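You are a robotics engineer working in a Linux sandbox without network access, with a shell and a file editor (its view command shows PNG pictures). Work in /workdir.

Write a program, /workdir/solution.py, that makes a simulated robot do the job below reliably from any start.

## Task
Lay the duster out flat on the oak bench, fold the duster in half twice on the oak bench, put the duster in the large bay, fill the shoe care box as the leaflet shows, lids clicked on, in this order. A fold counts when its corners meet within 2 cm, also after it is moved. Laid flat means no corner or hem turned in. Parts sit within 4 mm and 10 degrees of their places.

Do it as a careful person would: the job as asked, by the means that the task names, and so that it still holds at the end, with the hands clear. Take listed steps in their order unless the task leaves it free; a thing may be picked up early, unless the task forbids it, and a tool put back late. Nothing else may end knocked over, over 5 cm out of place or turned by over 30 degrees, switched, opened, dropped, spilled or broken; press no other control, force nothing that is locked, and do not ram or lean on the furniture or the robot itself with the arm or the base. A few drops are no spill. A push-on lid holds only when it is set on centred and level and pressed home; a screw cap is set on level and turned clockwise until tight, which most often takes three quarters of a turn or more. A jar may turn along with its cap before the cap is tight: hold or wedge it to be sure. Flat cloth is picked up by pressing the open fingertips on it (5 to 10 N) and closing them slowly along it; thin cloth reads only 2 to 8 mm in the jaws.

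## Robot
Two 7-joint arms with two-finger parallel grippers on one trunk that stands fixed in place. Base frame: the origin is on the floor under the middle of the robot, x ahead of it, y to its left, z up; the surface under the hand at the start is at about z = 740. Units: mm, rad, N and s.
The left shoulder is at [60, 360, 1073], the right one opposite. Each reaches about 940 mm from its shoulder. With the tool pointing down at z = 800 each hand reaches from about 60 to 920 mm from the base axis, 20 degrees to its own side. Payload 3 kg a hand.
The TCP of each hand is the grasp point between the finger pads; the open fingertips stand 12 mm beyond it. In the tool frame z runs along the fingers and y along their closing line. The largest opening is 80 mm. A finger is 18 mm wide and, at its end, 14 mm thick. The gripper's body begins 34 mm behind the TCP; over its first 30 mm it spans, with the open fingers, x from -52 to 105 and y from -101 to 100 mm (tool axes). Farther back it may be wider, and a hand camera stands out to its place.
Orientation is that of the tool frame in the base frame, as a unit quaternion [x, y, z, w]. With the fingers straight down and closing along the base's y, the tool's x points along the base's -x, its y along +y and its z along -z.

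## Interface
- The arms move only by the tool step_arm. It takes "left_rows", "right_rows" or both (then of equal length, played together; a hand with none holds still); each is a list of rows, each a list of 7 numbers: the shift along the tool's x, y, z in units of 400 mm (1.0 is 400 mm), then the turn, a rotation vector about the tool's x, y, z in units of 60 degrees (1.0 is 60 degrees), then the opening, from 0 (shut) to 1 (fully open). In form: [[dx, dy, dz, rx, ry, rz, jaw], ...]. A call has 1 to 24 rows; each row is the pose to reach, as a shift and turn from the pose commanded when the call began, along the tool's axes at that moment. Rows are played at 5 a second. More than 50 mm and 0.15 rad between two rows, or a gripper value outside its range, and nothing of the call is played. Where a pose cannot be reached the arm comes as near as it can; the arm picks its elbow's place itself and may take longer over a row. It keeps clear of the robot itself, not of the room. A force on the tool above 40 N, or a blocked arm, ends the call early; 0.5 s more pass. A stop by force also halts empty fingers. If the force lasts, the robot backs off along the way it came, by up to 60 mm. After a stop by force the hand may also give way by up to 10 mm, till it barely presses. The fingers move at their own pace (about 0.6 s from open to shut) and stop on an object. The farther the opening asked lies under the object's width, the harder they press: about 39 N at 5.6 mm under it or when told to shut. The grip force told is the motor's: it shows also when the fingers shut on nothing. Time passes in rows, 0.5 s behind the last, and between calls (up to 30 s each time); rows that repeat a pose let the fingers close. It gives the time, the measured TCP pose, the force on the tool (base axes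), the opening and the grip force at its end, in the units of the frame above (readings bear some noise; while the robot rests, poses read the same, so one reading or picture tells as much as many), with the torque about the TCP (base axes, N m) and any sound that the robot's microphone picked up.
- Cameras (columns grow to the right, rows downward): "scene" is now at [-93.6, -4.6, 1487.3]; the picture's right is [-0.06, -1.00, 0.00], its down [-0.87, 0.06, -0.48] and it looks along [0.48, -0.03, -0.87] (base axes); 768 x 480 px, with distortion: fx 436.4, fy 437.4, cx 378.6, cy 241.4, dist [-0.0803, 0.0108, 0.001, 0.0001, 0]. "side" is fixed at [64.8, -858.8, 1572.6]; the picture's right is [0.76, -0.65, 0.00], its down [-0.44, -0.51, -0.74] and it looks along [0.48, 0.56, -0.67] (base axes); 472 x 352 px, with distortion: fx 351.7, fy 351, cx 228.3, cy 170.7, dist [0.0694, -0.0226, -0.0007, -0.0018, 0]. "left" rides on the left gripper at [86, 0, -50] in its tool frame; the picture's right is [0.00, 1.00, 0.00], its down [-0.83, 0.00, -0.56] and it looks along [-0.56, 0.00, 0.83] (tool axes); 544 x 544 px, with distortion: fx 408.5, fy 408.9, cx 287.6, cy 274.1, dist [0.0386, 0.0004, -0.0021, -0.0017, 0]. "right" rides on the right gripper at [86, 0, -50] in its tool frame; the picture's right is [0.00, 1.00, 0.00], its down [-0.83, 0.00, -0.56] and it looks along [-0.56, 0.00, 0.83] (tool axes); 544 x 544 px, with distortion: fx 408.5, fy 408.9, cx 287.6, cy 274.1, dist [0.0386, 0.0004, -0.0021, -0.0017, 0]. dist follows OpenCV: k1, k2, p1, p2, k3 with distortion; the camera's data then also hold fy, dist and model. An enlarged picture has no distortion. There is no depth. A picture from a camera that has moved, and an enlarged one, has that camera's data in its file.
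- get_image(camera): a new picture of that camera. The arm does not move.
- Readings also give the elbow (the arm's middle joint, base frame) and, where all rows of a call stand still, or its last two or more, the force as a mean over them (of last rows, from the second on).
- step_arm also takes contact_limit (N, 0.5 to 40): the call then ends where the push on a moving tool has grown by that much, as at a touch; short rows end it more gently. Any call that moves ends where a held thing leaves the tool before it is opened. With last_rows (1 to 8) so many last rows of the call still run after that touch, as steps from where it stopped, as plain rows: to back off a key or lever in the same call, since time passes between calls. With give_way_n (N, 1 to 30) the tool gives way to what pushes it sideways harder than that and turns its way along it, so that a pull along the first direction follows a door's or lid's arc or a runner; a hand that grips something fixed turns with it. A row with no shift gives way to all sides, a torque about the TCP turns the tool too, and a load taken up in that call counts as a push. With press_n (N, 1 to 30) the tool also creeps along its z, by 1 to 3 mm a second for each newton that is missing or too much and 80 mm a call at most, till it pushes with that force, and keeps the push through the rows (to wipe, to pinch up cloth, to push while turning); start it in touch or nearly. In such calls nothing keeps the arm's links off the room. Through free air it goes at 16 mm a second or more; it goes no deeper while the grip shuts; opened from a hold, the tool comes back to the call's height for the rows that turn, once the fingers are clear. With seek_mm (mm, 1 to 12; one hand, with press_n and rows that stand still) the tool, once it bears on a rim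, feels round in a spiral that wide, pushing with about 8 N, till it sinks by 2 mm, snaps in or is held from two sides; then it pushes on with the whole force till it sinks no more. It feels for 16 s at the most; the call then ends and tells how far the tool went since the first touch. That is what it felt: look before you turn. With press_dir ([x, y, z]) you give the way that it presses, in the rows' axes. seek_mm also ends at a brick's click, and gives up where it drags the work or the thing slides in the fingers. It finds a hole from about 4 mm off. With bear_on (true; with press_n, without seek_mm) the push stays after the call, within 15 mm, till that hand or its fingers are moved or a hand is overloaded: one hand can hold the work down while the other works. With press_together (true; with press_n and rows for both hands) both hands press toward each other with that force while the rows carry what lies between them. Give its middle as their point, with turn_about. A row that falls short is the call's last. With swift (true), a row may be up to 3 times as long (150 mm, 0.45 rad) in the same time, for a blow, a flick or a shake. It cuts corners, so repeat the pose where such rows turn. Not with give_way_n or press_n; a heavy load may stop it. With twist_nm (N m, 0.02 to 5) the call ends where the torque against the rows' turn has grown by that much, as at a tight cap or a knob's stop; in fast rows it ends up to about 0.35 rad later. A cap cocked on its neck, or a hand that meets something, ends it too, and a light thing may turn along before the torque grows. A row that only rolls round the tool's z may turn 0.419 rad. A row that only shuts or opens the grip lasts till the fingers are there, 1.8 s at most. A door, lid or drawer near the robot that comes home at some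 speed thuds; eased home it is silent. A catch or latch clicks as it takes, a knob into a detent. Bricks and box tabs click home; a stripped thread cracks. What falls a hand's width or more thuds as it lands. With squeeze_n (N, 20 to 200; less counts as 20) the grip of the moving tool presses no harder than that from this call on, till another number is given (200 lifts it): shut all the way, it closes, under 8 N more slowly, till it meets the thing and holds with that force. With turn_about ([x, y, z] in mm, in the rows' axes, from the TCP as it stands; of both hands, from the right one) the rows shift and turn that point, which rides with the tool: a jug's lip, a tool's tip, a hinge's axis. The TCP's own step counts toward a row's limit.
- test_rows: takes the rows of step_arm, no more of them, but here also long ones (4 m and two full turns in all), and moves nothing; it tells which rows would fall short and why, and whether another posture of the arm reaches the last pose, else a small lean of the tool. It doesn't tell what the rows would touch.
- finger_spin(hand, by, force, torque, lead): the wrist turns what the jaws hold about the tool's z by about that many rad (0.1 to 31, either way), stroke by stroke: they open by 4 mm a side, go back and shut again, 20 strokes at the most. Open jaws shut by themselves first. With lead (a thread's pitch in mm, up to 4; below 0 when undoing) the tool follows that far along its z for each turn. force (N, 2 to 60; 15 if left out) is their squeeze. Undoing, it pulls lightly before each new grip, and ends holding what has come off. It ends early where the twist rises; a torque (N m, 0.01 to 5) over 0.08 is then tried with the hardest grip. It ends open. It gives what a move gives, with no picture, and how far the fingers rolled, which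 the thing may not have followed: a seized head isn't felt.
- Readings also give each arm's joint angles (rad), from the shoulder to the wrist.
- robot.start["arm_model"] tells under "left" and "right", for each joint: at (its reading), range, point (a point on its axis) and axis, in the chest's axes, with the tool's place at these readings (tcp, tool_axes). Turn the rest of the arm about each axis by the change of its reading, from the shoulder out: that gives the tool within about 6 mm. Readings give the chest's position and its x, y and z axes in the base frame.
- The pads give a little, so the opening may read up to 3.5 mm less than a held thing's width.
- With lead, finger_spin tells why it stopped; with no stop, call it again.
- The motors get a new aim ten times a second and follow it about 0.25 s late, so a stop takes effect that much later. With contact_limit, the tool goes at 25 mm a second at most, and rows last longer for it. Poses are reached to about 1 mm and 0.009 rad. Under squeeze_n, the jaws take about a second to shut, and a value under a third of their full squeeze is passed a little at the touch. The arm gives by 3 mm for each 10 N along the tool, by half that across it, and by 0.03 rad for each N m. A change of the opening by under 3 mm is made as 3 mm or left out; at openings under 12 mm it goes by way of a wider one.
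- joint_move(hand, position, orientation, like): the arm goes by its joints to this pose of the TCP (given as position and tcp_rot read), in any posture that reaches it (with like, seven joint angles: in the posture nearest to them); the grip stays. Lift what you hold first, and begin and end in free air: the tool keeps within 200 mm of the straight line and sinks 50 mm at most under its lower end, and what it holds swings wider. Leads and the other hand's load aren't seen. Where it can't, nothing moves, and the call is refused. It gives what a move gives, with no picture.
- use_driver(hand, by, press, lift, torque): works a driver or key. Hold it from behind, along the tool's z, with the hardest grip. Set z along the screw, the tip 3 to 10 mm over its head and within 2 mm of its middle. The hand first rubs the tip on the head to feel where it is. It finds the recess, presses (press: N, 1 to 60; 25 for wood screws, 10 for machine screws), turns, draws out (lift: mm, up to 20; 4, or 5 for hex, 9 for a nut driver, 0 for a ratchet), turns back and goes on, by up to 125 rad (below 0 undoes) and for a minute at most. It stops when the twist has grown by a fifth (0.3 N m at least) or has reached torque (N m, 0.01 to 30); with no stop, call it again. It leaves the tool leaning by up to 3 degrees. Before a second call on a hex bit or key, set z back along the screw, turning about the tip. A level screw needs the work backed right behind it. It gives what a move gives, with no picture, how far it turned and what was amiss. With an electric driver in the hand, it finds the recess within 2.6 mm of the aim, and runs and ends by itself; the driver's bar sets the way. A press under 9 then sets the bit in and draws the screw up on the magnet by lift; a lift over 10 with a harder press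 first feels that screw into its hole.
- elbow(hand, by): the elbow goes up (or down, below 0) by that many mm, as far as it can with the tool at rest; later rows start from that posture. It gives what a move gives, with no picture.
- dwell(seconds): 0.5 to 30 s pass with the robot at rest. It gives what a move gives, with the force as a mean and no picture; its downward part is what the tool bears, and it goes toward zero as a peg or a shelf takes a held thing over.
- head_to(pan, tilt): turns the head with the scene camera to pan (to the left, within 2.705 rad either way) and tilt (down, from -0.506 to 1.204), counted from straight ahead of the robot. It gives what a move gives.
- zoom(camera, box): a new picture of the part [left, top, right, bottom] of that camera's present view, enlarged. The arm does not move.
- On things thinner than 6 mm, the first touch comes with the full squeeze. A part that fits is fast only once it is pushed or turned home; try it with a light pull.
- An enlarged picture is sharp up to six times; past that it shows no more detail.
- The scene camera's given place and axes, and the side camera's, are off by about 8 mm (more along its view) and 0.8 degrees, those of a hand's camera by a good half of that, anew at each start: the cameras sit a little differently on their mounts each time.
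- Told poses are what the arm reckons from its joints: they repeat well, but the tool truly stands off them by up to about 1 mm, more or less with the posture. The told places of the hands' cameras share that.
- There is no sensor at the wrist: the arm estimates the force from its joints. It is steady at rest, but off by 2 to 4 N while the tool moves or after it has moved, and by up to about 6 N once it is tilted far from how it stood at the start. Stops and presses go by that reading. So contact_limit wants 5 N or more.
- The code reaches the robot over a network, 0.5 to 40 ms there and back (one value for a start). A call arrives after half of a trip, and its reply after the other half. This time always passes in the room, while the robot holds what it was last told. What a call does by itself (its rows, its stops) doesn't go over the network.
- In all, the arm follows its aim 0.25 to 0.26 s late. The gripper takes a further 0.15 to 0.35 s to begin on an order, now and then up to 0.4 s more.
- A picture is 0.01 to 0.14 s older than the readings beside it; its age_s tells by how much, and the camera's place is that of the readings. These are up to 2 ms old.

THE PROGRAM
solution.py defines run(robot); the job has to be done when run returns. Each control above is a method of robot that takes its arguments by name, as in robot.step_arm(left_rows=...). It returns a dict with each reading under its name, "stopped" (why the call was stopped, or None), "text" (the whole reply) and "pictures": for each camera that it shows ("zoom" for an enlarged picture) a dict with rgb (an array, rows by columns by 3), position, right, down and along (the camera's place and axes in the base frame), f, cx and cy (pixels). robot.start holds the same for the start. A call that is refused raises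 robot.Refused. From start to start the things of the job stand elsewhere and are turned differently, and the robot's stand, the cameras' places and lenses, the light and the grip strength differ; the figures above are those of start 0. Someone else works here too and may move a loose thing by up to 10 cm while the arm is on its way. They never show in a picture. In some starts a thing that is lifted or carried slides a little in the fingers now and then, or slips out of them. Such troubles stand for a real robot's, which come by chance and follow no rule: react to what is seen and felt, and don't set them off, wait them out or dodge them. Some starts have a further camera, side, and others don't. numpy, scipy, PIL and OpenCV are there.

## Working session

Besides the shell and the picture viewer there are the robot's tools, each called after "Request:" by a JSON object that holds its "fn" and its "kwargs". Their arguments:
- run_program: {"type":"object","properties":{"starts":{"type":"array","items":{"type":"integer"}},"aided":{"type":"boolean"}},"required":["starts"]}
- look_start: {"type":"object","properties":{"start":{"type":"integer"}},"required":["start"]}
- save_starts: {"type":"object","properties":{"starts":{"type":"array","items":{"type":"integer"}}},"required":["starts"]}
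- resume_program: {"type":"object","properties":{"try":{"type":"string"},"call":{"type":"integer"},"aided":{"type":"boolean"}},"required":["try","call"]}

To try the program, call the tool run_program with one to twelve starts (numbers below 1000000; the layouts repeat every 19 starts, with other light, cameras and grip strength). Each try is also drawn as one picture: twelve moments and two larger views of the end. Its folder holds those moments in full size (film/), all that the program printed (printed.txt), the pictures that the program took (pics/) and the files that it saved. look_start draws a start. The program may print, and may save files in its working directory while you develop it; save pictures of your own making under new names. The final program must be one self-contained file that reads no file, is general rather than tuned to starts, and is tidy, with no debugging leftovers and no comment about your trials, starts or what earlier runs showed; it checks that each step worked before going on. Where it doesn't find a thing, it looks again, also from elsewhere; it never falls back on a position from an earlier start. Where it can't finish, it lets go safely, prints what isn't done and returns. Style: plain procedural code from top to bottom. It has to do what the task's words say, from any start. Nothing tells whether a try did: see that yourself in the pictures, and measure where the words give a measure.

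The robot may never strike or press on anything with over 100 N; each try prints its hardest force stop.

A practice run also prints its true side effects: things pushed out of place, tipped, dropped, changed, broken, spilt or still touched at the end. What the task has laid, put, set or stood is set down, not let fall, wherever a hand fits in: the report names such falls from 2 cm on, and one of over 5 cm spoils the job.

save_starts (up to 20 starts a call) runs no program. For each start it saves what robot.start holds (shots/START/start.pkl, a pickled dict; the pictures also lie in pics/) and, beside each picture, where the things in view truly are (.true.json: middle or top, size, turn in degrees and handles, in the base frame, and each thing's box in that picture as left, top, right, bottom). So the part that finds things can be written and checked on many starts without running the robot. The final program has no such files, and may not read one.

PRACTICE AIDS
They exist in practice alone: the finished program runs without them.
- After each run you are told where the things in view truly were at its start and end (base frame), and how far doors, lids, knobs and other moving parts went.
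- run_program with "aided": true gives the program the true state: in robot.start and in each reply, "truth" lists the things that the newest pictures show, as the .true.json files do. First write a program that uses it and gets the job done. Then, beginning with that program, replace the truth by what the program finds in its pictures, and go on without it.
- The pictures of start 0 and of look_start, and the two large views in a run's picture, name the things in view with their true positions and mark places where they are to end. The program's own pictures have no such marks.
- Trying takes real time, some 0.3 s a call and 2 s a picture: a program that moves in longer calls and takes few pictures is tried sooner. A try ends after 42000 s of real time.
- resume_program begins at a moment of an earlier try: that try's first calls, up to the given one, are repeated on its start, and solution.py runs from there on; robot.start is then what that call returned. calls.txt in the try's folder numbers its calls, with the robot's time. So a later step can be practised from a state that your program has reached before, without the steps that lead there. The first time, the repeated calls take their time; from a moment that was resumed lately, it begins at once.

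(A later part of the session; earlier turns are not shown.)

Request:
{"fn": "run_program", "kwargs": {"starts": [1012,1015,1024,1025,574,575,597,599,602,603,605,607], "aided": true}}

```text
start 1012: the program ran to its end; ended at 299 s after 202 calls; force stops 0; side effects: none; picture: runs/086_start1012/film.png
truly, at the start (base frame, mm): duster middle [489.0, 62.0, 758.0], its own corners [[554.0, -27.0, 757.0], [499.0, 26.0, 741.0], [414.0, 79.0, 741.0], [452.0, -36.0, 746.0]], 27% lying open; oak bench top [695.0, 38.0, 740.0], turned -90.0 degrees; large bay top [540.0, -303.0, 748.0], turned -97.0 degrees; shoe care box middle [602.0, -311.0, 758.0], turned -97.0 degrees; polish tin middle [507.0, 316.0, 755.0], turned -95.0 degrees; polish tin middle [520.0, 466.0, 755.0], turned -95.0 degrees; polish tin middle [513.0, 391.0, 755.0], turned -95.0 degrees; polish dauber middle [729.0, 392.0, 790.0], turned -95.0 degrees; polish dauber middle [734.0, 452.0, 790.0], turned -95.0 degrees; shining brush middle [667.0, 338.0, 763.0], turned -95.0 degrees; polish lid middle [598.0, 384.0, 750.0], turned -95.0 degrees; polish lid middle [591.0, 309.0, 750.0], turned -95.0 degrees; polish lid middle [605.0, 458.0, 750.0], turned -95.0 degrees; polish tray middle [613.0, 382.0, 756.0], turned -95.0 degrees; shoe care leaflet middle [825.0, 38.0, 873.0], turned -90.0 degrees
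truly, at the end (base frame, mm): duster middle [542.0, -306.0, 752.0], its own corners [[482.0, -227.0, 751.0], [487.0, -226.0, 749.0], [486.0, -225.0, 754.0], [489.0, -224.0, 753.0]], 26% lying open; oak bench top [695.0, 38.0, 740.0], turned -90.0 degrees; large bay top [540.0, -303.0, 748.0], turned -97.0 degrees; shoe care box middle [602.0, -311.0, 758.0], turned -97.0 degrees; polish tin middle [507.0, 316.0, 755.0], turned -95.0 degrees; polish tin middle [520.0, 466.0, 755.0], turned -95.0 degrees; polish tin middle [513.0, 391.0, 755.0], turned -95.0 degrees; polish dauber middle [729.0, 392.0, 790.0], turned -95.0 degrees; polish dauber middle [734.0, 452.0, 790.0], turned -95.0 degrees; shining brush middle [667.0, 338.0, 763.0], turned -95.0 degrees; polish lid middle [598.0, 384.0, 750.0], turned -95.0 degrees; polish lid middle [557.0, -190.0, 766.0], turned -93.0 degrees; polish lid middle [605.0, 458.0, 750.0], turned -95.0 degrees; shoe care leaflet middle [825.0, 38.0, 873.0], turned -90.0 degrees; polish tray middle [613.0, 382.0, 756.0], turned -95.0 degrees

start 1015: the program ran to its end; ended at 338 s after 227 calls; force stops 1, the hardest at 40 N; side effects: none; picture: runs/086_start1015/film.png
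truly, at the start (base frame, mm): duster middle [439.0, -38.0, 758.0], its own corners [[504.0, -127.0, 757.0], [449.0, -74.0, 741.0], [364.0, -21.0, 741.0], [402.0, -136.0, 746.0]], 27% lying open; oak bench top [645.0, -62.0, 740.0], turned -90.0 degrees; large bay top [444.0, -378.0, 748.0], turned -102.0 degrees; shoe care box middle [505.0, -391.0, 758.0], turned -102.0 degrees; polish tin middle [467.0, 229.0, 755.0], turned -94.0 degrees; polish tin middle [479.0, 378.0, 755.0], turned -94.0 degrees; polish tin middle [473.0, 303.0, 755.0], turned -94.0 degrees; polish dauber middle [689.0, 307.0, 790.0], turned -94.0 degrees; polish dauber middle [693.0, 367.0, 790.0], turned -94.0 degrees; shining brush middle [627.0, 252.0, 763.0], turned -94.0 degrees; polish lid middle [558.0, 297.0, 750.0], turned -94.0 degrees; polish lid middle [552.0, 222.0, 750.0], turned -94.0 degrees; polish lid middle [563.0, 372.0, 750.0], turned -94.0 degrees; polish tray middle [573.0, 296.0, 756.0], turned -94.0 degrees; shoe care leaflet middle [775.0, -62.0, 873.0], turned -90.0 degrees
truly, at the end (base frame, mm): duster middle [440.0, -371.0, 753.0], its own corners [[396.0, -267.0, 753.0], [420.0, -286.0, 749.0], [377.0, -310.0, 751.0], [390.0, -296.0, 751.0]], 29% lying open; oak bench top [645.0, -62.0, 740.0], turned -90.0 degrees; large bay top [444.0, -378.0, 748.0], turned -102.0 degrees; shoe care box middle [505.0, -391.0, 758.0], turned -102.0 degrees; polish tin middle [467.0, 229.0, 755.0], turned -94.0 degrees; polish tin middle [479.0, 378.0, 755.0], turned -94.0 degrees; polish tin middle [549.0, -53.0, 751.0], turned -31.0 degrees; polish dauber middle [689.0, 307.0, 790.0], turned -94.0 degrees; polish dauber middle [693.0, 367.0, 790.0], turned -94.0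 degrees; shining brush middle [627.0, 252.0, 763.0], turned -94.0 degrees; polish lid middle [558.0, 297.0, 750.0], turned -94.0 degrees; polish lid middle [552.0, 222.0, 750.0], turned -94.0 degrees; polish lid middle [563.0, 372.0, 750.0], turned -94.0 degrees; polish tray middle [573.0, 296.0, 756.0], turned -94.0 degrees; yellow t-shirt middle [742.0, 549.0, 772.0], its own corners (two of the hem, then the upper outer ends) [[821.0, 553.0, 741.0], [749.0, 545.0, 741.0], [693.0, 647.0, 741.0], [797.0, 472.0, 741.0]], the middle of its top edge [658.0, 571.0, 745.0], 20% lying open

start 1024: the program ran to its end; ended at 265 s after 165 calls; force stops 0; side effects: none; picture: runs/086_start1024/film.png
truly, at the start (base frame, mm): duster middle [489.0, 12.0, 758.0], its own corners [[554.0, -77.0, 757.0], [499.0, -24.0, 741.0], [414.0, 29.0, 741.0], [452.0, -86.0, 746.0]], 27% lying open; oak bench top [695.0, -12.0, 740.0], turned -90.0 degrees; large bay top [531.0, -337.0, 748.0], turned -99.0 degrees; shoe care box middle [593.0, -347.0, 758.0], turned -99.0 degrees; polish tin middle [540.0, 257.0, 755.0], turned -82.0 degrees; polish tin middle [518.0, 405.0, 755.0], turned -82.0 degrees; polish tin middle [529.0, 331.0, 755.0], turned -82.0 degrees; polish dauber middle [739.0, 382.0, 790.0], turned -82.0 degrees; polish dauber middle [730.0, 441.0, 790.0], turned -82.0 degrees; shining brush middle [691.0, 314.0, 763.0], turned -82.0 degrees; polish lid middle [613.0, 343.0, 750.0], turned -82.0 degrees; polish lid middle [624.0, 269.0, 750.0], turned -82.0 degrees; polish lid middle [602.0, 418.0, 750.0], turned -82.0 degrees; polish tray middle [628.0, 346.0, 756.0], turned -82.0 degrees; shoe care leaflet middle [825.0, -12.0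, 873.0], turned -90.0 degrees
truly, at the end (base frame, mm): duster middle [531.0, -346.0, 752.0], its own corners [[477.0, -262.0, 752.0], [479.0, -262.0, 749.0], [459.0, -284.0, 749.0], [482.0, -261.0, 754.0]], 27% lying open; oak bench top [695.0, -12.0, 740.0], turned -90.0 degrees; large bay top [531.0, -337.0, 748.0], turned -99.0 degrees; shoe care box middle [593.0, -347.0, 758.0], turned -99.0 degrees; polish tin middle [540.0, 257.0, 755.0], turned -82.0 degrees; polish tin middle [518.0, 405.0, 755.0], turned -82.0 degrees; polish tin middle [529.0, 331.0, 755.0], turned -82.0 degrees; polish dauber middle [739.0, 382.0, 790.0], turned -82.0 degrees; polish dauber middle [730.0, 441.0, 790.0], turned -82.0 degrees; shining brush middle [691.0, 314.0, 763.0], turned -82.0 degrees; polish lid middle [613.0, 343.0, 750.0], turned -82.0 degrees; polish lid middle [624.0, 269.0, 750.0], turned -82.0 degrees; polish lid middle [602.0, 418.0, 750.0], turned -82.0 degrees; polish tray middle [628.0, 346.0, 756.0], turned -82.0 degrees

start 1025: the program ran to its end; ended at 317 s after 211 calls; force stops 0; side effects: none; picture: runs/086_start1025/film.png
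truly, at the start (base frame, mm): duster middle [489.0, 62.0, 758.0], its own corners [[554.0, -27.0, 757.0], [499.0, 26.0, 741.0], [414.0, 79.0, 741.0], [452.0, -36.0, 746.0]], 27% lying open; oak bench top [695.0, 38.0, 740.0], turned -90.0 degrees; large bay top [502.0, -258.0, 748.0], turned -100.0 degrees; shoe care box middle [563.0, -269.0, 758.0], turned -100.0 degrees; polish tin middle [516.0, 358.0, 755.0], turned -99.0 degrees; polish tin middle [541.0, 506.0, 755.0], turned -99.0 degrees; polish tin middle [529.0, 432.0, 755.0], turned -99.0 degrees; polish dauber middle [744.0, 416.0, 790.0], turned -99.0 degrees; polish dauber middle [754.0, 475.0, 790.0], turned -99.0 degrees; shining brush middle [678.0, 366.0, 763.0], turned -99.0 degrees; polish lid middle [613.0, 418.0, 750.0], turned -99.0 degrees; polish lid middle [600.0, 344.0, 750.0], turned -99.0 degrees; polish lid middle [625.0, 492.0, 750.0], turned -99.0 degrees; shoe care leaflet middle [825.0, 38.0, 873.0], turned -90.0 degrees
truly, at the end (base frame, mm): duster middle [503.0, -265.0, 752.0], its own corners [[448.0, -177.0, 754.0], [451.0, -175.0, 749.0], [444.0, -198.0, 754.0], [445.0, -197.0, 752.0]], 27% lying open; oak bench top [695.0, 38.0, 740.0], turned -90.0 degrees; large bay top [502.0, -258.0, 748.0], turned -100.0 degrees; shoe care box middle [563.0, -269.0, 758.0], turned -100.0 degrees; polish tin middle [516.0, 358.0, 755.0], turned -99.0 degrees; polish tin middle [541.0, 506.0, 755.0], turned -99.0 degrees; polish tin middle [603.0, 10.0, 751.0], turned -52.0 degrees; polish dauber middle [744.0, 416.0, 790.0], turned -99.0 degrees; polish dauber middle [754.0, 475.0, 790.0], turned -99.0 degrees; shining brush middle [678.0, 366.0, 763.0], turned -99.0 degrees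; polish lid middle [613.0, 418.0, 750.0], turned -99.0 degrees; polish lid middle [600.0, 344.0, 750.0], turned -99.0 degrees; polish lid middle [625.0, 492.0, 750.0], turned -99.0 degrees; polish tray middle [627.0, 415.0, 756.0], turned -99.0 degrees

start 574: the program ran to its end; ended at 264 s after 170 calls; force stops 0; side effects: none; picture: runs/086_start574/film.png
truly, at the start (base frame, mm): duster middle [489.0, 12.0, 758.0], its own corners [[554.0, -77.0, 757.0], [499.0, -24.0, 741.0], [414.0, 29.0, 741.0], [452.0, -86.0, 746.0]], 27% lying open; oak bench top [695.0, -12.0, 740.0], turned -90.0 degrees; large bay top [537.0, -342.0, 748.0], turned -97.0 degrees; shoe care box middle [599.0, -350.0, 758.0], turned -97.0 degrees; polish tin middle [510.0, 244.0, 755.0], turned -90.0 degrees; polish tin middle [510.0, 394.0, 755.0], turned -90.0 degrees; polish tin middle [510.0, 319.0, 755.0], turned -90.0 degrees; polish dauber middle [725.0, 339.0, 790.0], turned -90.0 degrees; polish dauber middle [725.0, 399.0, 790.0], turned -90.0 degrees; shining brush middle [668.0, 279.0, 763.0], turned -90.0 degrees; polish lid middle [595.0, 319.0, 750.0], turned -90.0 degrees; polish lid middle [595.0, 244.0, 750.0], turned -90.0 degrees; polish lid middle [595.0, 394.0, 750.0], turned -90.0 degrees; polish tray middle [610.0, 319.0, 756.0], turned -90.0 degrees; shoe care leaflet middle [825.0, -12.0, 873.0], turned -90.0 degrees
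truly, at the end (base frame, mm): duster middle [542.0, -345.0, 752.0], its own corners [[482.0, -267.0, 750.0], [486.0, -268.0, 749.0], [482.0, -266.0, 755.0], [484.0, -265.0, 751.0]], 26% lying open; oak bench top [695.0, -12.0, 740.0], turned -90.0 degrees; large bay top [537.0, -342.0, 748.0], turned -97.0 degrees; shoe care box middle [599.0, -350.0, 758.0], turned -97.0 degrees; polish tin middle [510.0, 244.0, 755.0], turned -90.0 degrees; polish tin middle [510.0, 394.0, 755.0], turned -90.0 degrees; polish tin middle [510.0, 319.0, 755.0], turned -90.0 degrees; polish dauber middle [725.0, 339.0, 790.0], turned -90.0 degrees; polish dauber middle [725.0, 399.0, 790.0], turned -90.0 degrees; shining brush middle [668.0, 279.0, 763.0], turned -90.0 degrees; polish lid middle [595.0, 319.0, 750.0], turned -90.0 degrees; polish lid middle [595.0, 244.0, 750.0], turned -90.0 degrees; polish lid middle [595.0, 394.0, 750.0], turned -90.0 degrees; polish tray middle [610.0, 319.0, 756.0], turned -90.0 degrees

start 575: the program ran to its end; ended at 279 s after 184 calls; force stops 0; side effects: none; picture: runs/086_start575/film.png
truly, at the start (base frame, mm): duster middle [489.0, 62.0, 758.0], its own corners [[554.0, -27.0, 757.0], [499.0, 26.0, 741.0], [414.0, 79.0, 741.0], [452.0, -36.0, 746.0]], 27% lying open; oak bench top [695.0, 38.0, 740.0], turned -90.0 degrees; large bay top [540.0, -304.0, 748.0], turned -97.0 degrees; shoe care box middle [602.0, -312.0, 758.0], turned -97.0 degrees; polish tin middle [507.0, 316.0, 755.0], turned -95.0 degrees; polish tin middle [520.0, 466.0, 755.0], turned -95.0 degrees; polish tin middle [513.0, 391.0, 755.0], turned -95.0 degrees; polish dauber middle [729.0, 392.0, 790.0], turned -95.0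 degrees; polish dauber middle [735.0, 452.0, 790.0], turned -95.0 degrees; shining brush middle [667.0, 337.0, 763.0], turned -95.0 degrees; polish lid middle [598.0, 383.0, 750.0], turned -95.0 degrees; polish lid middle [592.0, 309.0, 750.0], turned -95.0 degrees; polish lid middle [605.0, 458.0, 750.0], turned -95.0 degrees; polish tray middle [613.0, 382.0, 756.0], turned -95.0 degrees; shoe care leaflet middle [825.0, 38.0, 873.0], turned -90.0 degrees
truly, at the end (base frame, mm): duster middle [544.0, -297.0, 752.0], its own corners [[498.0, -206.0, 753.0], [500.0, -208.0, 749.0], [467.0, -243.0, 749.0], [506.0, -206.0, 755.0]], 28% lying open; oak bench top [695.0, 38.0, 740.0], turned -90.0 degrees; large bay top [540.0, -304.0, 748.0], turned -97.0 degrees; shoe care box middle [602.0, -312.0, 758.0], turned -97.0 degrees; polish tin middle [507.0, 316.0, 755.0], turned -95.0 degrees; polish tin middle [520.0, 466.0, 755.0], turned -95.0 degrees; polish tin middle [513.0, 391.0, 755.0], turned -95.0 degrees; polish dauber middle [729.0, 392.0, 790.0], turned -95.0 degrees; polish dauber middle [735.0, 452.0, 790.0], turned -95.0 degrees; shining brush middle [667.0, 337.0, 763.0], turned -95.0 degrees; polish lid middle [598.0, 383.0, 750.0], turned -95.0 degrees; polish lid middle [592.0, 309.0, 750.0], turned -95.0 degrees; polish lid middle [605.0, 458.0, 750.0], turned -95.0 degrees; polish tray middle [613.0, 382.0, 756.0], turned -95.0 degrees

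start 597: the program ran to its end; ended at 285 s after 176 calls; force stops 1, the hardest at 40 N; side effects: none; picture: runs/086_start597/film.png
truly, at the start (base frame, mm): duster middle [439.0, -38.0, 758.0], its own corners [[504.0, -127.0, 757.0], [449.0, -74.0, 741.0], [364.0, -21.0, 741.0], [402.0, -136.0, 746.0]], 27% lying open; oak bench top [645.0, -62.0, 740.0], turned -90.0 degrees; large bay top [444.0, -378.0, 748.0], turned -102.0 degrees; shoe care box middle [505.0, -391.0, 758.0], turned -102.0 degrees; polish tin middle [467.0, 229.0, 755.0], turned -94.0 degrees; polish tin middle [478.0, 378.0, 755.0], turned -94.0 degrees; polish tin middle [473.0, 304.0, 755.0], turned -94.0 degrees; polish dauber middle [689.0, 307.0, 790.0], turned -94.0 degrees; polish dauber middle [693.0, 367.0, 790.0], turned -94.0 degrees; shining brush middle [627.0, 252.0, 763.0], turned -94.0 degrees; polish lid middle [558.0, 297.0, 750.0], turned -94.0 degrees; polish lid middle [552.0, 222.0, 750.0], turned -94.0 degrees; polish lid middle [563.0, 372.0, 750.0], turned -94.0 degrees; polish tray middle [573.0, 296.0, 756.0], turned -94.0 degrees; shoe care leaflet middle [775.0, -62.0, 873.0], turned -90.0 degrees
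truly, at the end (base frame, mm): duster middle [432.0, -387.0, 754.0], its own corners [[376.0, -293.0, 750.0], [407.0, -297.0, 749.0], [368.0, -331.0, 750.0], [396.0, -309.0, 754.0]], 27% lying open; oak bench top [645.0, -62.0, 740.0], turned -90.0 degrees; large bay top [444.0, -378.0, 748.0], turned -102.0 degrees; shoe care box middle [505.0, -391.0, 758.0], turned -102.0 degrees; polish tin middle [467.0, 229.0, 755.0], turned -94.0 degrees; polish tin middle [478.0, 378.0, 755.0], turned -94.0 degrees; polish tin middle [473.0, 304.0, 755.0], turned -94.0 degrees; polish dauber middle [689.0, 307.0, 790.0], turned -94.0 degrees; polish dauber middle [693.0, 367.0, 790.0], turned -94.0 degrees; shining brush middle [627.0, 252.0, 763.0], turned -94.0 degrees; polish lid middle [558.0, 297.0, 750.0], turned -94.0 degrees; polish lid middle [552.0, 222.0, 750.0], turned -94.0 degrees; polish lid middle [563.0, 372.0, 750.0], turned -94.0 degrees; polish tray middle [573.0, 296.0, 756.0], turned -94.0 degrees; yellow t-shirt middle [742.0, 549.0, 772.0], its own corners (two of the hem, then the upper outer ends) [[821.0, 553.0, 741.0], [749.0, 545.0, 741.0], [693.0, 648.0, 741.0], [796.0, 472.0, 741.0]], the middle of its top edge [658.0, 572.0, 745.0], 20% lying open

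start 599: the program ran to its end; ended at 277 s after 184 calls; force stops 0; side effects: none; picture: runs/086_start599/film.png
truly, at the start (base frame, mm): duster middle [489.0, 62.0, 758.0], its own corners [[554.0, -27.0, 757.0], [499.0, 26.0, 741.0], [414.0, 79.0, 741.0], [452.0, -36.0, 746.0]], 27% lying open; oak bench top [695.0, 38.0, 740.0], turned -90.0 degrees; large bay top [557.0, -281.0, 748.0], turned -112.0 degrees; shoe care box middle [615.0, -304.0, 758.0], turned -112.0 degrees; polish tin middle [539.0, 320.0, 755.0], turned -92.0 degrees; polish tin middle [545.0, 470.0, 755.0], turned -92.0 degrees; polish tin middle [542.0, 395.0, 755.0], turned -92.0 degrees; polish dauber middle [758.0, 407.0, 790.0], turned -92.0 degrees; polish dauber middle [760.0, 467.0, 790.0], turned -92.0 degrees; shining brush middle [699.0, 349.0, 763.0], turned -92.0 degrees; polish lid middle [627.0, 392.0, 750.0], turned -92.0 degrees; polish lid middle [624.0, 317.0, 750.0], turned -92.0 degrees; polish lid middle [630.0, 467.0, 750.0], turned -92.0 degrees; polish tray middle [642.0, 391.0, 756.0], turned -92.0 degrees; shoe care leaflet middle [825.0, 38.0, 873.0], turned -90.0 degrees
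truly, at the end (base frame, mm): duster middle [563.0, -276.0, 752.0], its own corners [[536.0, -176.0, 752.0], [537.0, -178.0, 749.0], [506.0, -206.0, 750.0], [549.0, -179.0, 754.0]], 29% lying open; oak bench top [695.0, 38.0, 740.0], turned -90.0 degrees; large bay top [557.0, -281.0, 748.0], turned -112.0 degrees; shoe care box middle [615.0, -304.0, 758.0], turned -112.0 degrees; polish tin middle [539.0, 320.0, 755.0], turned -92.0 degrees; polish tin middle [545.0, 470.0, 755.0], turned -92.0 degrees; polish tin middle [542.0, 395.0, 755.0], turned -92.0 degrees; polish dauber middle [758.0, 407.0, 790.0], turned -92.0 degrees; polish dauber middle [760.0, 467.0, 790.0], turned -92.0 degrees; shining brush middle [699.0, 349.0, 763.0], turned -92.0 degrees; polish lid middle [627.0, 392.0, 750.0], turned -92.0 degrees; polish lid middle [624.0, 317.0, 750.0], turned -92.0 degrees; polish lid middle [630.0, 467.0, 750.0], turned -92.0 degrees; polish tray middle [642.0, 391.0, 756.0], turned -92.0 degrees

start 602: the program ran to its end; ended at 264 s after 165 calls; force stops 0; side effects: none; picture: runs/086_start602/film.png
truly, at the start (base frame, mm): duster middle [489.0, -38.0, 758.0], its own corners [[554.0, -127.0, 757.0], [499.0, -74.0, 741.0], [414.0, -21.0, 741.0], [452.0, -136.0, 746.0]], 27% lying open; oak bench top [695.0, -62.0, 740.0], turned -90.0 degrees; large bay top [545.0, -414.0, 748.0], turned -86.0 degrees; shoe care box middle [608.0, -409.0, 758.0], turned -86.0 degrees; polish tin middle [508.0, 211.0, 755.0], turned -93.0 degrees; polish tin middle [515.0, 361.0, 755.0], turned -93.0 degrees; polish tin middle [511.0, 286.0, 755.0], turned -93.0 degrees; polish dauber middle [727.0, 296.0, 790.0], turned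 -93.0 degrees; polish dauber middle [730.0, 356.0, 790.0], turned -93.0 degrees; shining brush middle [667.0, 239.0, 763.0], turned -93.0 degrees; polish lid middle [596.0, 282.0, 750.0], turned -93.0 degrees; polish lid middle [593.0, 207.0, 750.0], turned -93.0 degrees; polish lid middle [599.0, 357.0, 750.0], turned -93.0 degrees; polish tray middle [611.0, 281.0, 756.0], turned -93.0 degrees
truly, at the end (base frame, mm): duster middle [545.0, -416.0, 753.0], its own corners [[475.0, -348.0, 749.0], [497.0, -343.0, 749.0], [463.0, -356.0, 753.0], [473.0, -347.0, 750.0]], 26% lying open; oak bench top [695.0, -62.0, 740.0], turned -90.0 degrees; large bay top [545.0, -414.0, 748.0], turned -86.0 degrees; shoe care box middle [608.0, -409.0, 758.0], turned -86.0 degrees; polish tin middle [508.0, 211.0, 755.0], turned -93.0 degrees; polish tin middle [515.0, 361.0, 755.0], turned -93.0 degrees; polish tin middle [511.0, 286.0, 755.0], turned -93.0 degrees; polish dauber middle [727.0, 296.0, 790.0], turned -93.0 degrees; polish dauber middle [730.0, 356.0, 790.0], turned -93.0 degrees; shining brush middle [667.0, 239.0, 763.0], turned -93.0 degrees; polish lid middle [596.0, 282.0, 750.0], turned -93.0 degrees; polish lid middle [593.0, 207.0, 750.0], turned -93.0 degrees; polish lid middle [599.0, 357.0, 750.0], turned -93.0 degrees; polish tray middle [611.0, 281.0, 756.0], turned -93.0 degrees; yellow t-shirt middle [792.0, 549.0, 772.0], its own corners (two of the hem, then the upper outer ends) [[871.0, 553.0, 741.0], [799.0, 545.0, 741.0], [743.0, 648.0, 741.0], [846.0, 472.0, 741.0]], the middle of its top edge [708.0, 572.0, 745.0], 20% lying open

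start 603: the program ran to its end; ended at 275 s after 186 calls; force stops 0; side effects: none; picture: runs/086_start603/film.png
truly, at the start (base frame, mm): duster middle [439.0, -38.0, 758.0], its own corners [[504.0, -127.0, 757.0], [449.0, -74.0, 741.0], [364.0, -21.0, 741.0], [402.0, -136.0, 746.0]], 27% lying open; oak bench top [645.0, -62.0, 740.0], turned -90.0 degrees; large bay top [498.0, -388.0, 748.0], turned -91.0 degrees; shoe care box middle [560.0, -389.0, 758.0], turned -91.0 degrees; polish tin middle [480.0, 231.0, 755.0], turned -94.0 degrees; polish tin middle [490.0, 381.0, 755.0], turned -94.0 degrees; polish tin middle [485.0, 306.0, 755.0], turned -94.0 degrees; polish dauber middle [701.0, 311.0, 790.0], turned -94.0 degrees; polish dauber middle [705.0, 371.0, 790.0], turned -94.0 degrees; shining brush middle [640.0, 255.0, 763.0], turned -94.0 degrees; polish lid middle [570.0, 300.0, 750.0], turned -94.0 degrees; polish lid middle [565.0, 225.0, 750.0], turned -94.0 degrees; polish lid middle [575.0, 375.0, 750.0], turned -94.0 degrees; polish tray middle [585.0, 299.0, 756.0], turned -94.0 degrees; shoe care leaflet middle [775.0, -62.0, 873.0], turned -90.0 degrees
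truly, at the end (base frame, mm): duster middle [501.0, -382.0, 752.0], its own corners [[439.0, -297.0, 750.0], [465.0, -304.0, 749.0], [427.0, -335.0, 749.0], [453.0, -296.0, 755.0]], 28% lying open; oak bench top [645.0, -62.0, 740.0], turned -90.0 degrees; large bay top [498.0, -388.0, 748.0], turned -91.0 degrees; shoe care box middle [560.0, -389.0, 758.0], turned -91.0 degrees; polish tin middle [480.0, 231.0, 755.0], turned -94.0 degrees; polish tin middle [490.0, 381.0, 755.0], turned -94.0 degrees; polish tin middle [485.0, 306.0, 755.0], turned -94.0 degrees; polish dauber middle [701.0, 311.0, 790.0], turned -94.0 degrees; polish dauber middle [705.0, 371.0, 790.0], turned -94.0 degrees; shining brush middle [640.0, 255.0, 763.0], turned -94.0 degrees; polish lid middle [570.0, 300.0, 750.0], turned -94.0 degrees; polish lid middle [565.0, 225.0, 750.0], turned -94.0 degrees; polish lid middle [575.0, 375.0, 750.0], turned -94.0 degrees; polish tray middle [585.0, 299.0, 756.0], turned -94.0 degrees; yellow t-shirt middle [742.0, 549.0, 772.0], its own corners (two of the hem, then the upper outer ends) [[821.0, 553.0, 741.0], [749.0, 545.0, 741.0], [693.0, 648.0, 741.0], [796.0, 472.0, 741.0]], the middle of its top edge [658.0, 572.0, 745.0], 20% lying open

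start 605: the program ran to its end; ended at 303 s after 199 calls; force stops 1, the hardest at 40 N; side effects: none; picture: runs/086_start605/film.png
truly, at the start (base frame, mm): duster middle [439.0, -38.0, 758.0], its own corners [[504.0, -127.0, 757.0], [449.0, -74.0, 741.0], [364.0, -21.0, 741.0], [402.0, -136.0, 746.0]], 27% lying open; oak bench top [645.0, -62.0, 740.0], turned -90.0 degrees; large bay top [457.0, -363.0, 748.0], turned -97.0 degrees; shoe care box middle [519.0, -371.0, 758.0], turned -97.0 degrees; polish tin middle [469.0, 218.0, 755.0], turned -94.0 degrees; polish tin middle [480.0, 368.0, 755.0], turned -94.0 degrees; polish tin middle [474.0, 293.0, 755.0], turned -94.0 degrees; polish dauber middle [690.0, 297.0, 790.0], turned -94.0 degrees; polish dauber middle [695.0, 357.0, 790.0], turned -94.0 degrees; shining brush middle [629.0, 241.0, 763.0], turned -94.0 degrees; polish lid middle [559.0, 287.0, 750.0], turned -94.0 degrees; polish lid middle [554.0, 212.0, 750.0], turned -94.0 degrees; polish lid middle [565.0, 361.0, 750.0], turned -94.0 degrees; polish tray middle [574.0, 285.0, 756.0], turned -94.0 degrees; shoe care leaflet middle [775.0, -62.0, 873.0], turned -90.0 degrees; yellow t-shirt middle [742.0, 549.0, 772.0], its own corners (two of the hem, then the upper outer ends) [[821.0, 553.0, 741.0], [749.0, 545.0, 741.0], [693.0, 648.0, 741.0], [796.0, 472.0, 741.0]], the middle of its top edge [658.0, 572.0, 745.0], 20% lying open
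truly, at the end (base frame, mm): duster middle [461.0, -359.0, 751.0], its own corners [[410.0, -271.0, 752.0], [407.0, -284.0, 749.0], [403.0, -287.0, 753.0], [413.0, -271.0, 753.0]], 28% lying open; oak bench top [645.0, -62.0, 740.0], turned -90.0 degrees; large bay top [457.0, -363.0, 748.0], turned -97.0 degrees; shoe care box middle [519.0, -371.0, 758.0], turned -97.0 degrees; polish tin middle [469.0, 218.0, 755.0], turned -94.0 degrees; polish tin middle [480.0, 368.0, 755.0], turned -94.0 degrees; polish tin middle [474.0, 293.0, 755.0], turned -94.0 degrees; polish dauber middle [690.0, 297.0, 790.0], turned -94.0 degrees; polish dauber middle [695.0, 357.0, 790.0], turned -94.0 degrees; shining brush middle [629.0, 241.0, 763.0], turned -94.0 degrees; polish lid middle [559.0, 287.0, 750.0], turned -94.0 degrees; polish lid middle [554.0, 212.0, 750.0], turned -94.0 degrees; polish lid middle [565.0, 361.0, 750.0], turned -94.0 degrees; polish tray middle [574.0, 285.0, 756.0], turned -94.0 degrees; yellow t-shirt middle [742.0, 549.0, 772.0], its own corners (two of the hem, then the upper outer ends) [[821.0, 553.0, 741.0], [749.0, 545.0, 741.0], [693.0, 648.0, 741.0], [796.0, 472.0, 741.0]], the middle of its top edge [658.0, 572.0, 745.0], 20% lying open

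start 607: the program ran to its end; ended at 282 s after 185 calls; force stops 0; side effects: none; picture: runs/086_start607/film.png
truly, at the start (base frame, mm): duster middle [489.0, 62.0, 758.0], its own corners [[554.0, -27.0, 757.0], [499.0, 26.0, 741.0], [414.0, 79.0, 741.0], [452.0, -36.0, 746.0]], 27% lying open; oak bench top [695.0, 38.0, 740.0], turned -90.0 degrees; large bay top [502.0, -258.0, 748.0], turned -100.0 degrees; shoe care box middle [563.0, -269.0, 758.0], turned -100.0 degrees; polish tin middle [516.0, 358.0, 755.0], turned -99.0 degrees; polish tin middle [541.0, 506.0, 755.0], turned -99.0 degrees; polish tin middle [529.0, 432.0, 755.0], turned -99.0 degrees; polish dauber middle [744.0, 416.0, 790.0], turned -99.0 degrees; polish dauber middle [754.0, 475.0, 790.0], turned -99.0 degrees; shining brush middle [678.0, 366.0, 763.0], turned -99.0 degrees; polish lid middle [613.0, 418.0, 750.0], turned -99.0 degrees; polish lid middle [600.0, 344.0, 750.0], turned -99.0 degrees; polish lid middle [625.0, 492.0, 750.0], turned -99.0 degrees; polish tray middle [627.0, 415.0, 756.0], turned -99.0 degrees; shoe care leaflet middle [825.0, 38.0, 873.0], turned -90.0 degrees
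truly, at the end (base frame, mm): duster middle [503.0, -254.0, 753.0], its own corners [[450.0, -166.0, 749.0], [463.0, -177.0, 749.0], [442.0, -181.0, 754.0], [453.0, -166.0, 751.0]], 27% lying open; oak bench top [695.0, 38.0, 740.0], turned -90.0 degrees; large bay top [502.0, -258.0, 748.0], turned -100.0 degrees; shoe care box middle [563.0, -269.0, 758.0], turned -100.0 degrees; polish tin middle [516.0, 358.0, 755.0], turned -99.0 degrees; polish tin middle [541.0, 506.0, 755.0], turned -99.0 degrees; polish tin middle [529.0, 432.0, 755.0], turned -99.0 degrees; polish dauber middle [744.0, 416.0, 790.0], turned -99.0 degrees; polish dauber middle [754.0, 475.0, 790.0], turned -99.0 degrees; shining brush middle [678.0, 366.0, 763.0], turned -99.0 degrees; polish lid middle [613.0, 418.0, 750.0], turned -99.0 degrees; polish lid middle [600.0, 344.0, 750.0], turned -99.0 degrees; polish lid middle [625.0, 492.0, 750.0], turned -99.0 degrees; polish tray middle [627.0, 415.0, 756.0], turned -99.0 degrees
```

```bash
cd /workdir; python3 tmp/g2.py 086 | cut -c1-420
```

```text
012 0 L[1,7,13] R[0,-1,1] | LAN:13 [-10,0],[1,2],[2,5] | pr7.1 | S14 [-9,-2],[2,3],[3,5] y185 | p4.0 | SQU:10 [-1,5],[3,5],[5,8] | p3.7 | bay8 [2,5],[2,4],[4,7]
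015 1 L[0,6,12] R[-4,3,1] | LAN:16 [-16,-4],[-1,-1],[-3,0] | pr5.8 | S17 [-17,-3],[0,1],[-4,0] y183 | p6.8 | SQU:38 [-18,30],[-29,-6],[-30,-3] | p2.0 | S38 [-16,32],[-31,-3],[-29,-1] y0]] z743 | p2.0 | S39 [-15,33],[-33,-1],[-29,0] y0]] z743 | p2.0 | bay49 [-14,27],[-46,-9],[-30,0]
024 2 L[-1,3,13] R[-3,-2,1] | LAN:10 [-6,1],[2,1],[3,4] | pr6.8 | S11 [-7,1],[3,2],[2,4] y189 | p3.8 | SQU:7 [0,2],[0,2],[3,6] | p4.1 | bay33 [0,2],[-25,-14],[2,5]
025 3 L[4,8,13] R[0,1,2] | LAN:13 [-9,0],[1,2],[3,4] | pr4.2 | S13 [-10,-1],[-2,3],[2,4] y199 | p11.1 | SQU:16 [-3,3],[-16,-2],[-14,1] | p4.8 | bay25 [2,3],[-21,-1],[-20,0]
574 4 L[2,10,12] R[-3,5,4] | LAN:12 [-8,2],[2,-2],[2,-1] | pr7.2 | S13 [-10,2],[2,0],[1,-1] y188 | p4.0 | SQU:6 [0,4],[2,0],[4,4] | p5.2 | bay7 [-1,4],[1,0],[2,2]
575 5 L[0,6,12] R[-8,3,3] | LAN:15 [-4,2],[11,1],[7,4] | pr4.5 | S19 [-4,0],[12,8],[5,5] y188 | p4.2 | SQU:51 [-7,27],[-29,-19],[2,4] | p2.0 | S52 [-7,28],[-35,-16],[2,5] y1]] z741 | p2.0 | S53 [-7,28],[-36,-16],[2,5] y1]] z741 | p2.0 | bay54 [-2,2],[-41,-26],[1,8]
597 6 L[2,7,11] R[-5,-2,1] | LAN:18 [-16,-5],[-3,-17],[-4,-11] | pr5.2 | S19 [-16,-5],[-1,-15],[-3,-11] y182 | p1.7 | S20 [-16,-6],[-4,-19],[-2,-12] y0]] z741 | p3.8 | SQU:31 [4,30],[-8,2],[9,20] | p6.7 | bay52 [2,31],[-39,0],[-12,23]
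599 7 L[-1,9,12] R[2,0,5] | LAN:12 [-6,5],[1,1],[3,3] | pr5.3 | S13 [-9,4],[2,3],[2,4] y188 | p7.8 | SQU:34 [-3,2],[-20,-11],[4,13] | p1.9 | S39 [-3,2],[-28,-8],[5,12] y2]] z743 | p1.9 | S40 [-3,3],[-29,-7],[5,13] y2]] z743 | p1.9 | bay51 [-1,2],[-39,-16],[2,13]
602 8 L[2,11,13] R[-4,6,4] | LAN:30 [-10,13],[5,-13],[5,-9] | pr6.5 | S32 [-11,13],[4,-15],[4,-12] y178 | p6.1 | SQU:42 [-1,25],[-10,-16],[0,-1] | p3.4 | bay37 [3,22],[-7,-13],[1,-2]
603 9 L[1,6,10] R[-4,2,1] | LAN:14 [-8,0],[3,3],[4,6] | pr4.3 | S16 [-10,-1],[3,6],[3,6] y197 | p6.7 | SQU:29 [-6,28],[-14,2],[5,13] | p2.2 | S34 [-5,28],[-22,-1],[6,12] y4]] z741 | p2.2 | S35 [-5,28],[-24,-1],[6,13] y4]] z741 | p2.2 | bay49 [-7,26],[-38,-11],[1,14]
605 10 L[0,8,12] R[1,3,2] | LAN:17 [-13,1],[-2,2],[4,5] | pr5.5 | S18 [-13,0],[4,5],[5,5] y185 | p2.1 | S18 [-13,0],[2,6],[5,5] y1]] z741 | p2.3 | S18 [-14,-1],[1,6],[3,5] y187 | p1.9 | S18 [-13,0],[0,5],[4,6] y1]] z741 | p2.1 | S18 [-14,1],[0,6],[4,6] y1]] z741 | p2.1 | bay19 [-13,-1],[-17,-5],[0,3]
607 11 L[5,16,12] R[1,1,2] | LAN:19 [-11,12],[-6,-6],[-1,-1] | pr4.6 | S24 [-15,11],[-11,-11],[-1,-2] y182 | p5.7 | SQU:21 [-2,15],[-8,-4],[2,5] | p2.3 | S20 [-8,15],[-10,-4],[2,5] y2]] z741 | p1.9 | S20 [-8,15],[-11,-3],[2,5] y2]] z741 | p1.9 | bay22 [-9,15],[-16,-5],[1,3]
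```

```bash
cd /workdir; python3 tmp/g2.py 083 | cut -c1-300; python3 tmp/g2.py 084 | cut -c1-300; grep -h "LEAN\|search" runs/086_start*/log.txt | cut -c1-330
```

```text
551 0 L[1,6,13] R[-1,-1,2] | LAN:10 [-8,1],[1,0],[2,2] | pr7.2 | S11 [-8,-1],[0,1],[1,3] y198 | p3.4 | bay5 [0,2],[0,0],[1,2] | PRINT Stopped: the cream dauber does not go into its place | PRINT Not done: the cream dauber, the black dauber
552 1 L[3,7,13] R[11,-5,0] | LAN:17 [-8,3],[-12,-5],[2,4] | pr6.5 | S18 [-9,1],[-12,-9],[1,2] y212 | p0.00 | p0.00 | p0.00 | p2.0 | bay42 [1,3],[-35,-14],[1,5] | PRINT All done.
553 2 L[0,13,13] R[-4,8,5] | LAN:13 [-12,3],[0,-1],[0,-1] | pr6.5 | S14 [-12,2],[1,1],[0,0] y199 | p3.4 | bay7 [-1,3],[2,1],[1,0] | PRINT All done.
554 3 L[3,7,13] R[-1,-1,1] | LAN:15 [-15,3],[-1,-2],[-4,-3] | pr6.1 | S20 [-17,-2],[3,2],[-2,-1] y194 | p5.0 | bay5 [-1,1],[-1,-1],[1,0] | PRINT All done.
555 4 L[6,7,12] R[8,-10,0] | LAN:18 [-3,1],[-3,-10],[9,3] | pr6.8 | S16 [-3,1],[-4,-10],[7,1] y197 | p3.1 | bay16 [0,2],[-7,-9],[2,3] | PRINT All done.
556 5 L[5,8,13] R[1,0,2] | LAN:51 [-35,34],[5,2],[3,3] | pr3.7 | S49 [-42,25],[2,4],[2,4] y204 | p3.7 | bay32 [-13,22],[2,3],[2,4] | PRINT Stopped: the duster is not in sight | PRINT Not done: putting it in the bay, the black tin, the brown tin, t
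557 6 L[-1,5,12] R[-3,5,4] | LAN:22 [-18,-7],[-8,-4],[1,3] | pr5.1 | S26 [-18,-8],[5,6],[1,1] y197 | p3.4 | bay9 [-2,-3],[0,2],[0,2] | PRINT All done.
558 7 L[0,6,16] R[-2,-1,1] | LAN:19 [-14,-1],[2,5],[2,8] | pr7.8 | S17 [-10,0],[2,9],[-2,8] y198 | p5.0 | bay11 [0,1],[2,8],[0,8] | PRINT All done.
560 8 L[4,8,13] R[-5,-1,1] | LAN:13 [-8,-2],[1,0],[3,4] | pr4.2 | S9 [-5,-2],[0,2],[1,4] y198 | p4.6 | bay5 [0,2],[1,2],[2,3] | PRINT All done.
562 9 L[5,9,13] R[0,-2,1] | LAN:18 [-16,3],[1,0],[0,2] | pr5.5 | S18 [-16,-3],[1,3],[0,1] y197 | p5.1 | bay5 [-2,1],[-1,0],[1,2] | PRINT All done.
563 10 L[4,15,13] R[4,-2,1] | LAN:22 [-13,13],[-17,-9],[-2,3] | pr6.7 | S23 [-12,14],[-16,-9],[-2,1] y206 | p1.9 | bay27 [-12,13],[-20,-13],[-2,2] | PRINT All done.
566 11 L[5,8,13] R[1,-4,0] | LAN:17 [-17,0],[-4,-4],[-5,-3] | pr6.7 | S18 [-16,-5],[-1,3],[-2,-2] y197 | p5.4 | bay6 [-4,-1],[-4,-1],[0,0] | PRINT All done.
570 0 L[-5,0,13] R[-5,-1,1] | LAN:23 [-20,-4],[2,0],[2,4] | pr3.6 | S26 [-19,-7],[5,4],[1,5] y201 | p3.5 | SQU:24 [-18,-1],[5,4],[3,5] | p3.5 | bay11 [-3,-4],[1,2],[1,5]
571 1 L[4,9,7] R[-3,6,4] | LAN:17 [-8,2],[8,0],[6,2] | pr6.9 | S18 [-7,2],[10,3],[7,2] y183 | p5.3 | SQU:13 [-6,2],[6,3],[5,2] | p5.6 | bay8 [-1,3],[1,-1],[3,0]
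572 2 L[1,6,13] R[-3,4,1] | LAN:18 [-12,-1],[5,4],[5,4] | pr6.2 | S26 [-14,-2],[8,10],[4,4] y185 | p4.1 | SQU:10 [1,6],[0,5],[6,7] | p5.4 | bay6 [1,5],[1,4],[4,5]
573 3 L[-1,5,13] R[-5,0,1] | LAN:10 [-10,0],[-2,1],[-2,3] | pr6.5 | S11 [-10,-1],[0,2],[-1,3] y190 | p4.0 | SQU:7 [-1,5],[-2,1],[3,6] | p5.6 | bay6 [-1,5],[-3,1],[1,3]
574 4 L[-1,7,15] R[2,-1,1] | LAN:19 [-6,4],[-13,-14],[-5,-10] | pr7.0 | S20 [-6,4],[-12,-16],[-3,-9] y183 | p2.0 | SQU:21 [-6,4],[-16,-13],[-2,-8] | p2.0 | bay21 [-7,5],[-16,-13],[-1,-6]
575 5 L[0,7,12] R[-1,2,6] | LAN:16 [-15,-4],[0,-1],[-1,1] | pr4.2 | S20 [-16,-3],[3,1],[1,1] y181 | p2.0 | SQU:17 [-16,-5],[-11,-5],[0,1] | p2.3 | bay19 [-14,-2],[-16,-6],[0,2]
576 6 L[0,6,12] R[-3,3,2] | LAN:12 [-7,2],[3,1],[5,4] | pr7.3 | S14 [-8,0],[5,2],[6,4] y185 | p3.8 | SQU:11 [1,4],[-2,-1],[6,7] | p2.7 | bay7 [2,3],[0,1],[4,6]
577 7 L[2,7,13] R[-4,-1,1] | LAN:14 [-10,2],[-1,3],[3,6] | pr6.9 | S15 [-10,1],[1,7],[3,7] y186 | p5.2 | SQU:10 [0,8],[1,6],[4,9] | p3.6 | bay8 [1,5],[2,6],[4,7]
579 8 L[0,6,13] R[-6,2,1] | LAN:23 [-21,0],[2,1],[-1,3] | pr5.2 | S20 [-20,-5],[-1,2],[-1,3] y200 | p5.5 | SQU:18 [-18,2],[0,2],[0,3] | p3.5 | bay8 [-3,2],[2,3],[1,4]
581 9 L[4,6,13] R[-2,-5,0] | LAN:15 [-7,-1],[-1,-3],[5,8] | pr4.1 | S16 [-8,-1],[2,1],[5,8] y179 | p5.0 | SQU:15 [-8,-1],[1,1],[4,8] | p5.3 | bay9 [-3,1],[3,2],[4,7]
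582 10 L[3,10,13] R[-3,5,3] | LAN:12 [-9,3],[2,0],[3,2] | pr3.5 | S11 [-8,2],[1,1],[2,3] y198 | p5.3 | SQU:8 [0,7],[-3,1],[3,6] | p3.3 | bay5 [1,5],[0,1],[3,4]
585 11 L[1,6,13] R[-4,0,1] | LAN:14 [-11,-2],[0,-2],[2,2] | pr7.2 | S14 [-12,-3],[0,0],[1,2] y194 | p4.0 | SQU:9 [0,4],[-1,2],[4,8] | p5.2 | bay5 [1,3],[0,1],[3,4]
199|293 search [lid,brown] [556.2,-184.6,750.0,0.00] [[0.65,55 lid,[558.0,-185.4,768.3,83.4]]] [true-est [-0.98,-4.6,23.7] tilt 53]
199|293 LEAN [[tin,black],[tin,brown],[tin,cream],[lid,black],[lid,cream],[brush,brown],[dauber,black],[dauber,cream],[55 lid,brown]] [[[598.0,384.0,750.0],0],[[557.0,-190.0,766.0],53],[[605.0,458.0,750.0],0]]
202|298 LEAN laid False None [[[598.0,384.0,750.0],0],[[557.0,-190.0,766.0],53],[[605.0,458.0,750.0],0]]
213|315 search [tin,cream] [472.6,-259.9,761.0,0.00] [[0.72,55 tin,[475.4,-249.8,772.9,79.4]]] [true-est [-1.4,-9.2,23.1] tilt 50]
213|315 LEAN [[tin,black],[tin,brown],[lid,black],[lid,brown],[lid,cream],[brush,brown],[dauber,cream],[dauber,black],[55 tin,cream]] [[[467.0,229.0,755.0],0],[[479.0,378.0,755.0],0],[[474.0,-259.0,765.0],50]]
227|338 search [tin,cream] [541.3,-23.0,761.0,0.00] [[0.85,tin,[548.7,-52.7,761.0,0.00]]] [true-est [0.34,-0.30,0.00] tilt 0]
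227|338 LEAN laid True [548.7,-52.7,761.0,0.00] [[[467.0,229.0,755.0],0],[[479.0,378.0,755.0],0],[[549.0,-53.0,751.0],0]]
197|295 search [tin,cream] [524.9,-141.9,761.0,0.00] [[0.73,48 tin,[525.1,-129.3,773.0,78.6]]] [true-est [-1.1,-7.7,19.0] tilt 49]
197|295 LEAN [[tin,black],[tin,brown],[lid,black],[lid,cream],[lid,brown],[brush,brown],[dauber,black],[dauber,cream],[48 tin,cream]] [[[516.0,358.0,755.0],0],[[541.0,506.0,755.0],0],[[524.0,-137.0,766.0],49]]
211|317 search [tin,cream] [592.9,40.4,761.0,0.00] [[0.83,tin,[603.0,10.7,761.0,0.00]]] [true-est [0.01,-0.75,0.00] tilt 0]
211|317 LEAN laid True [603.0,10.7,761.0,0.00] [[[516.0,358.0,755.0],0],[[541.0,506.0,755.0],0],[[603.0,10.0,751.0],0]]
```

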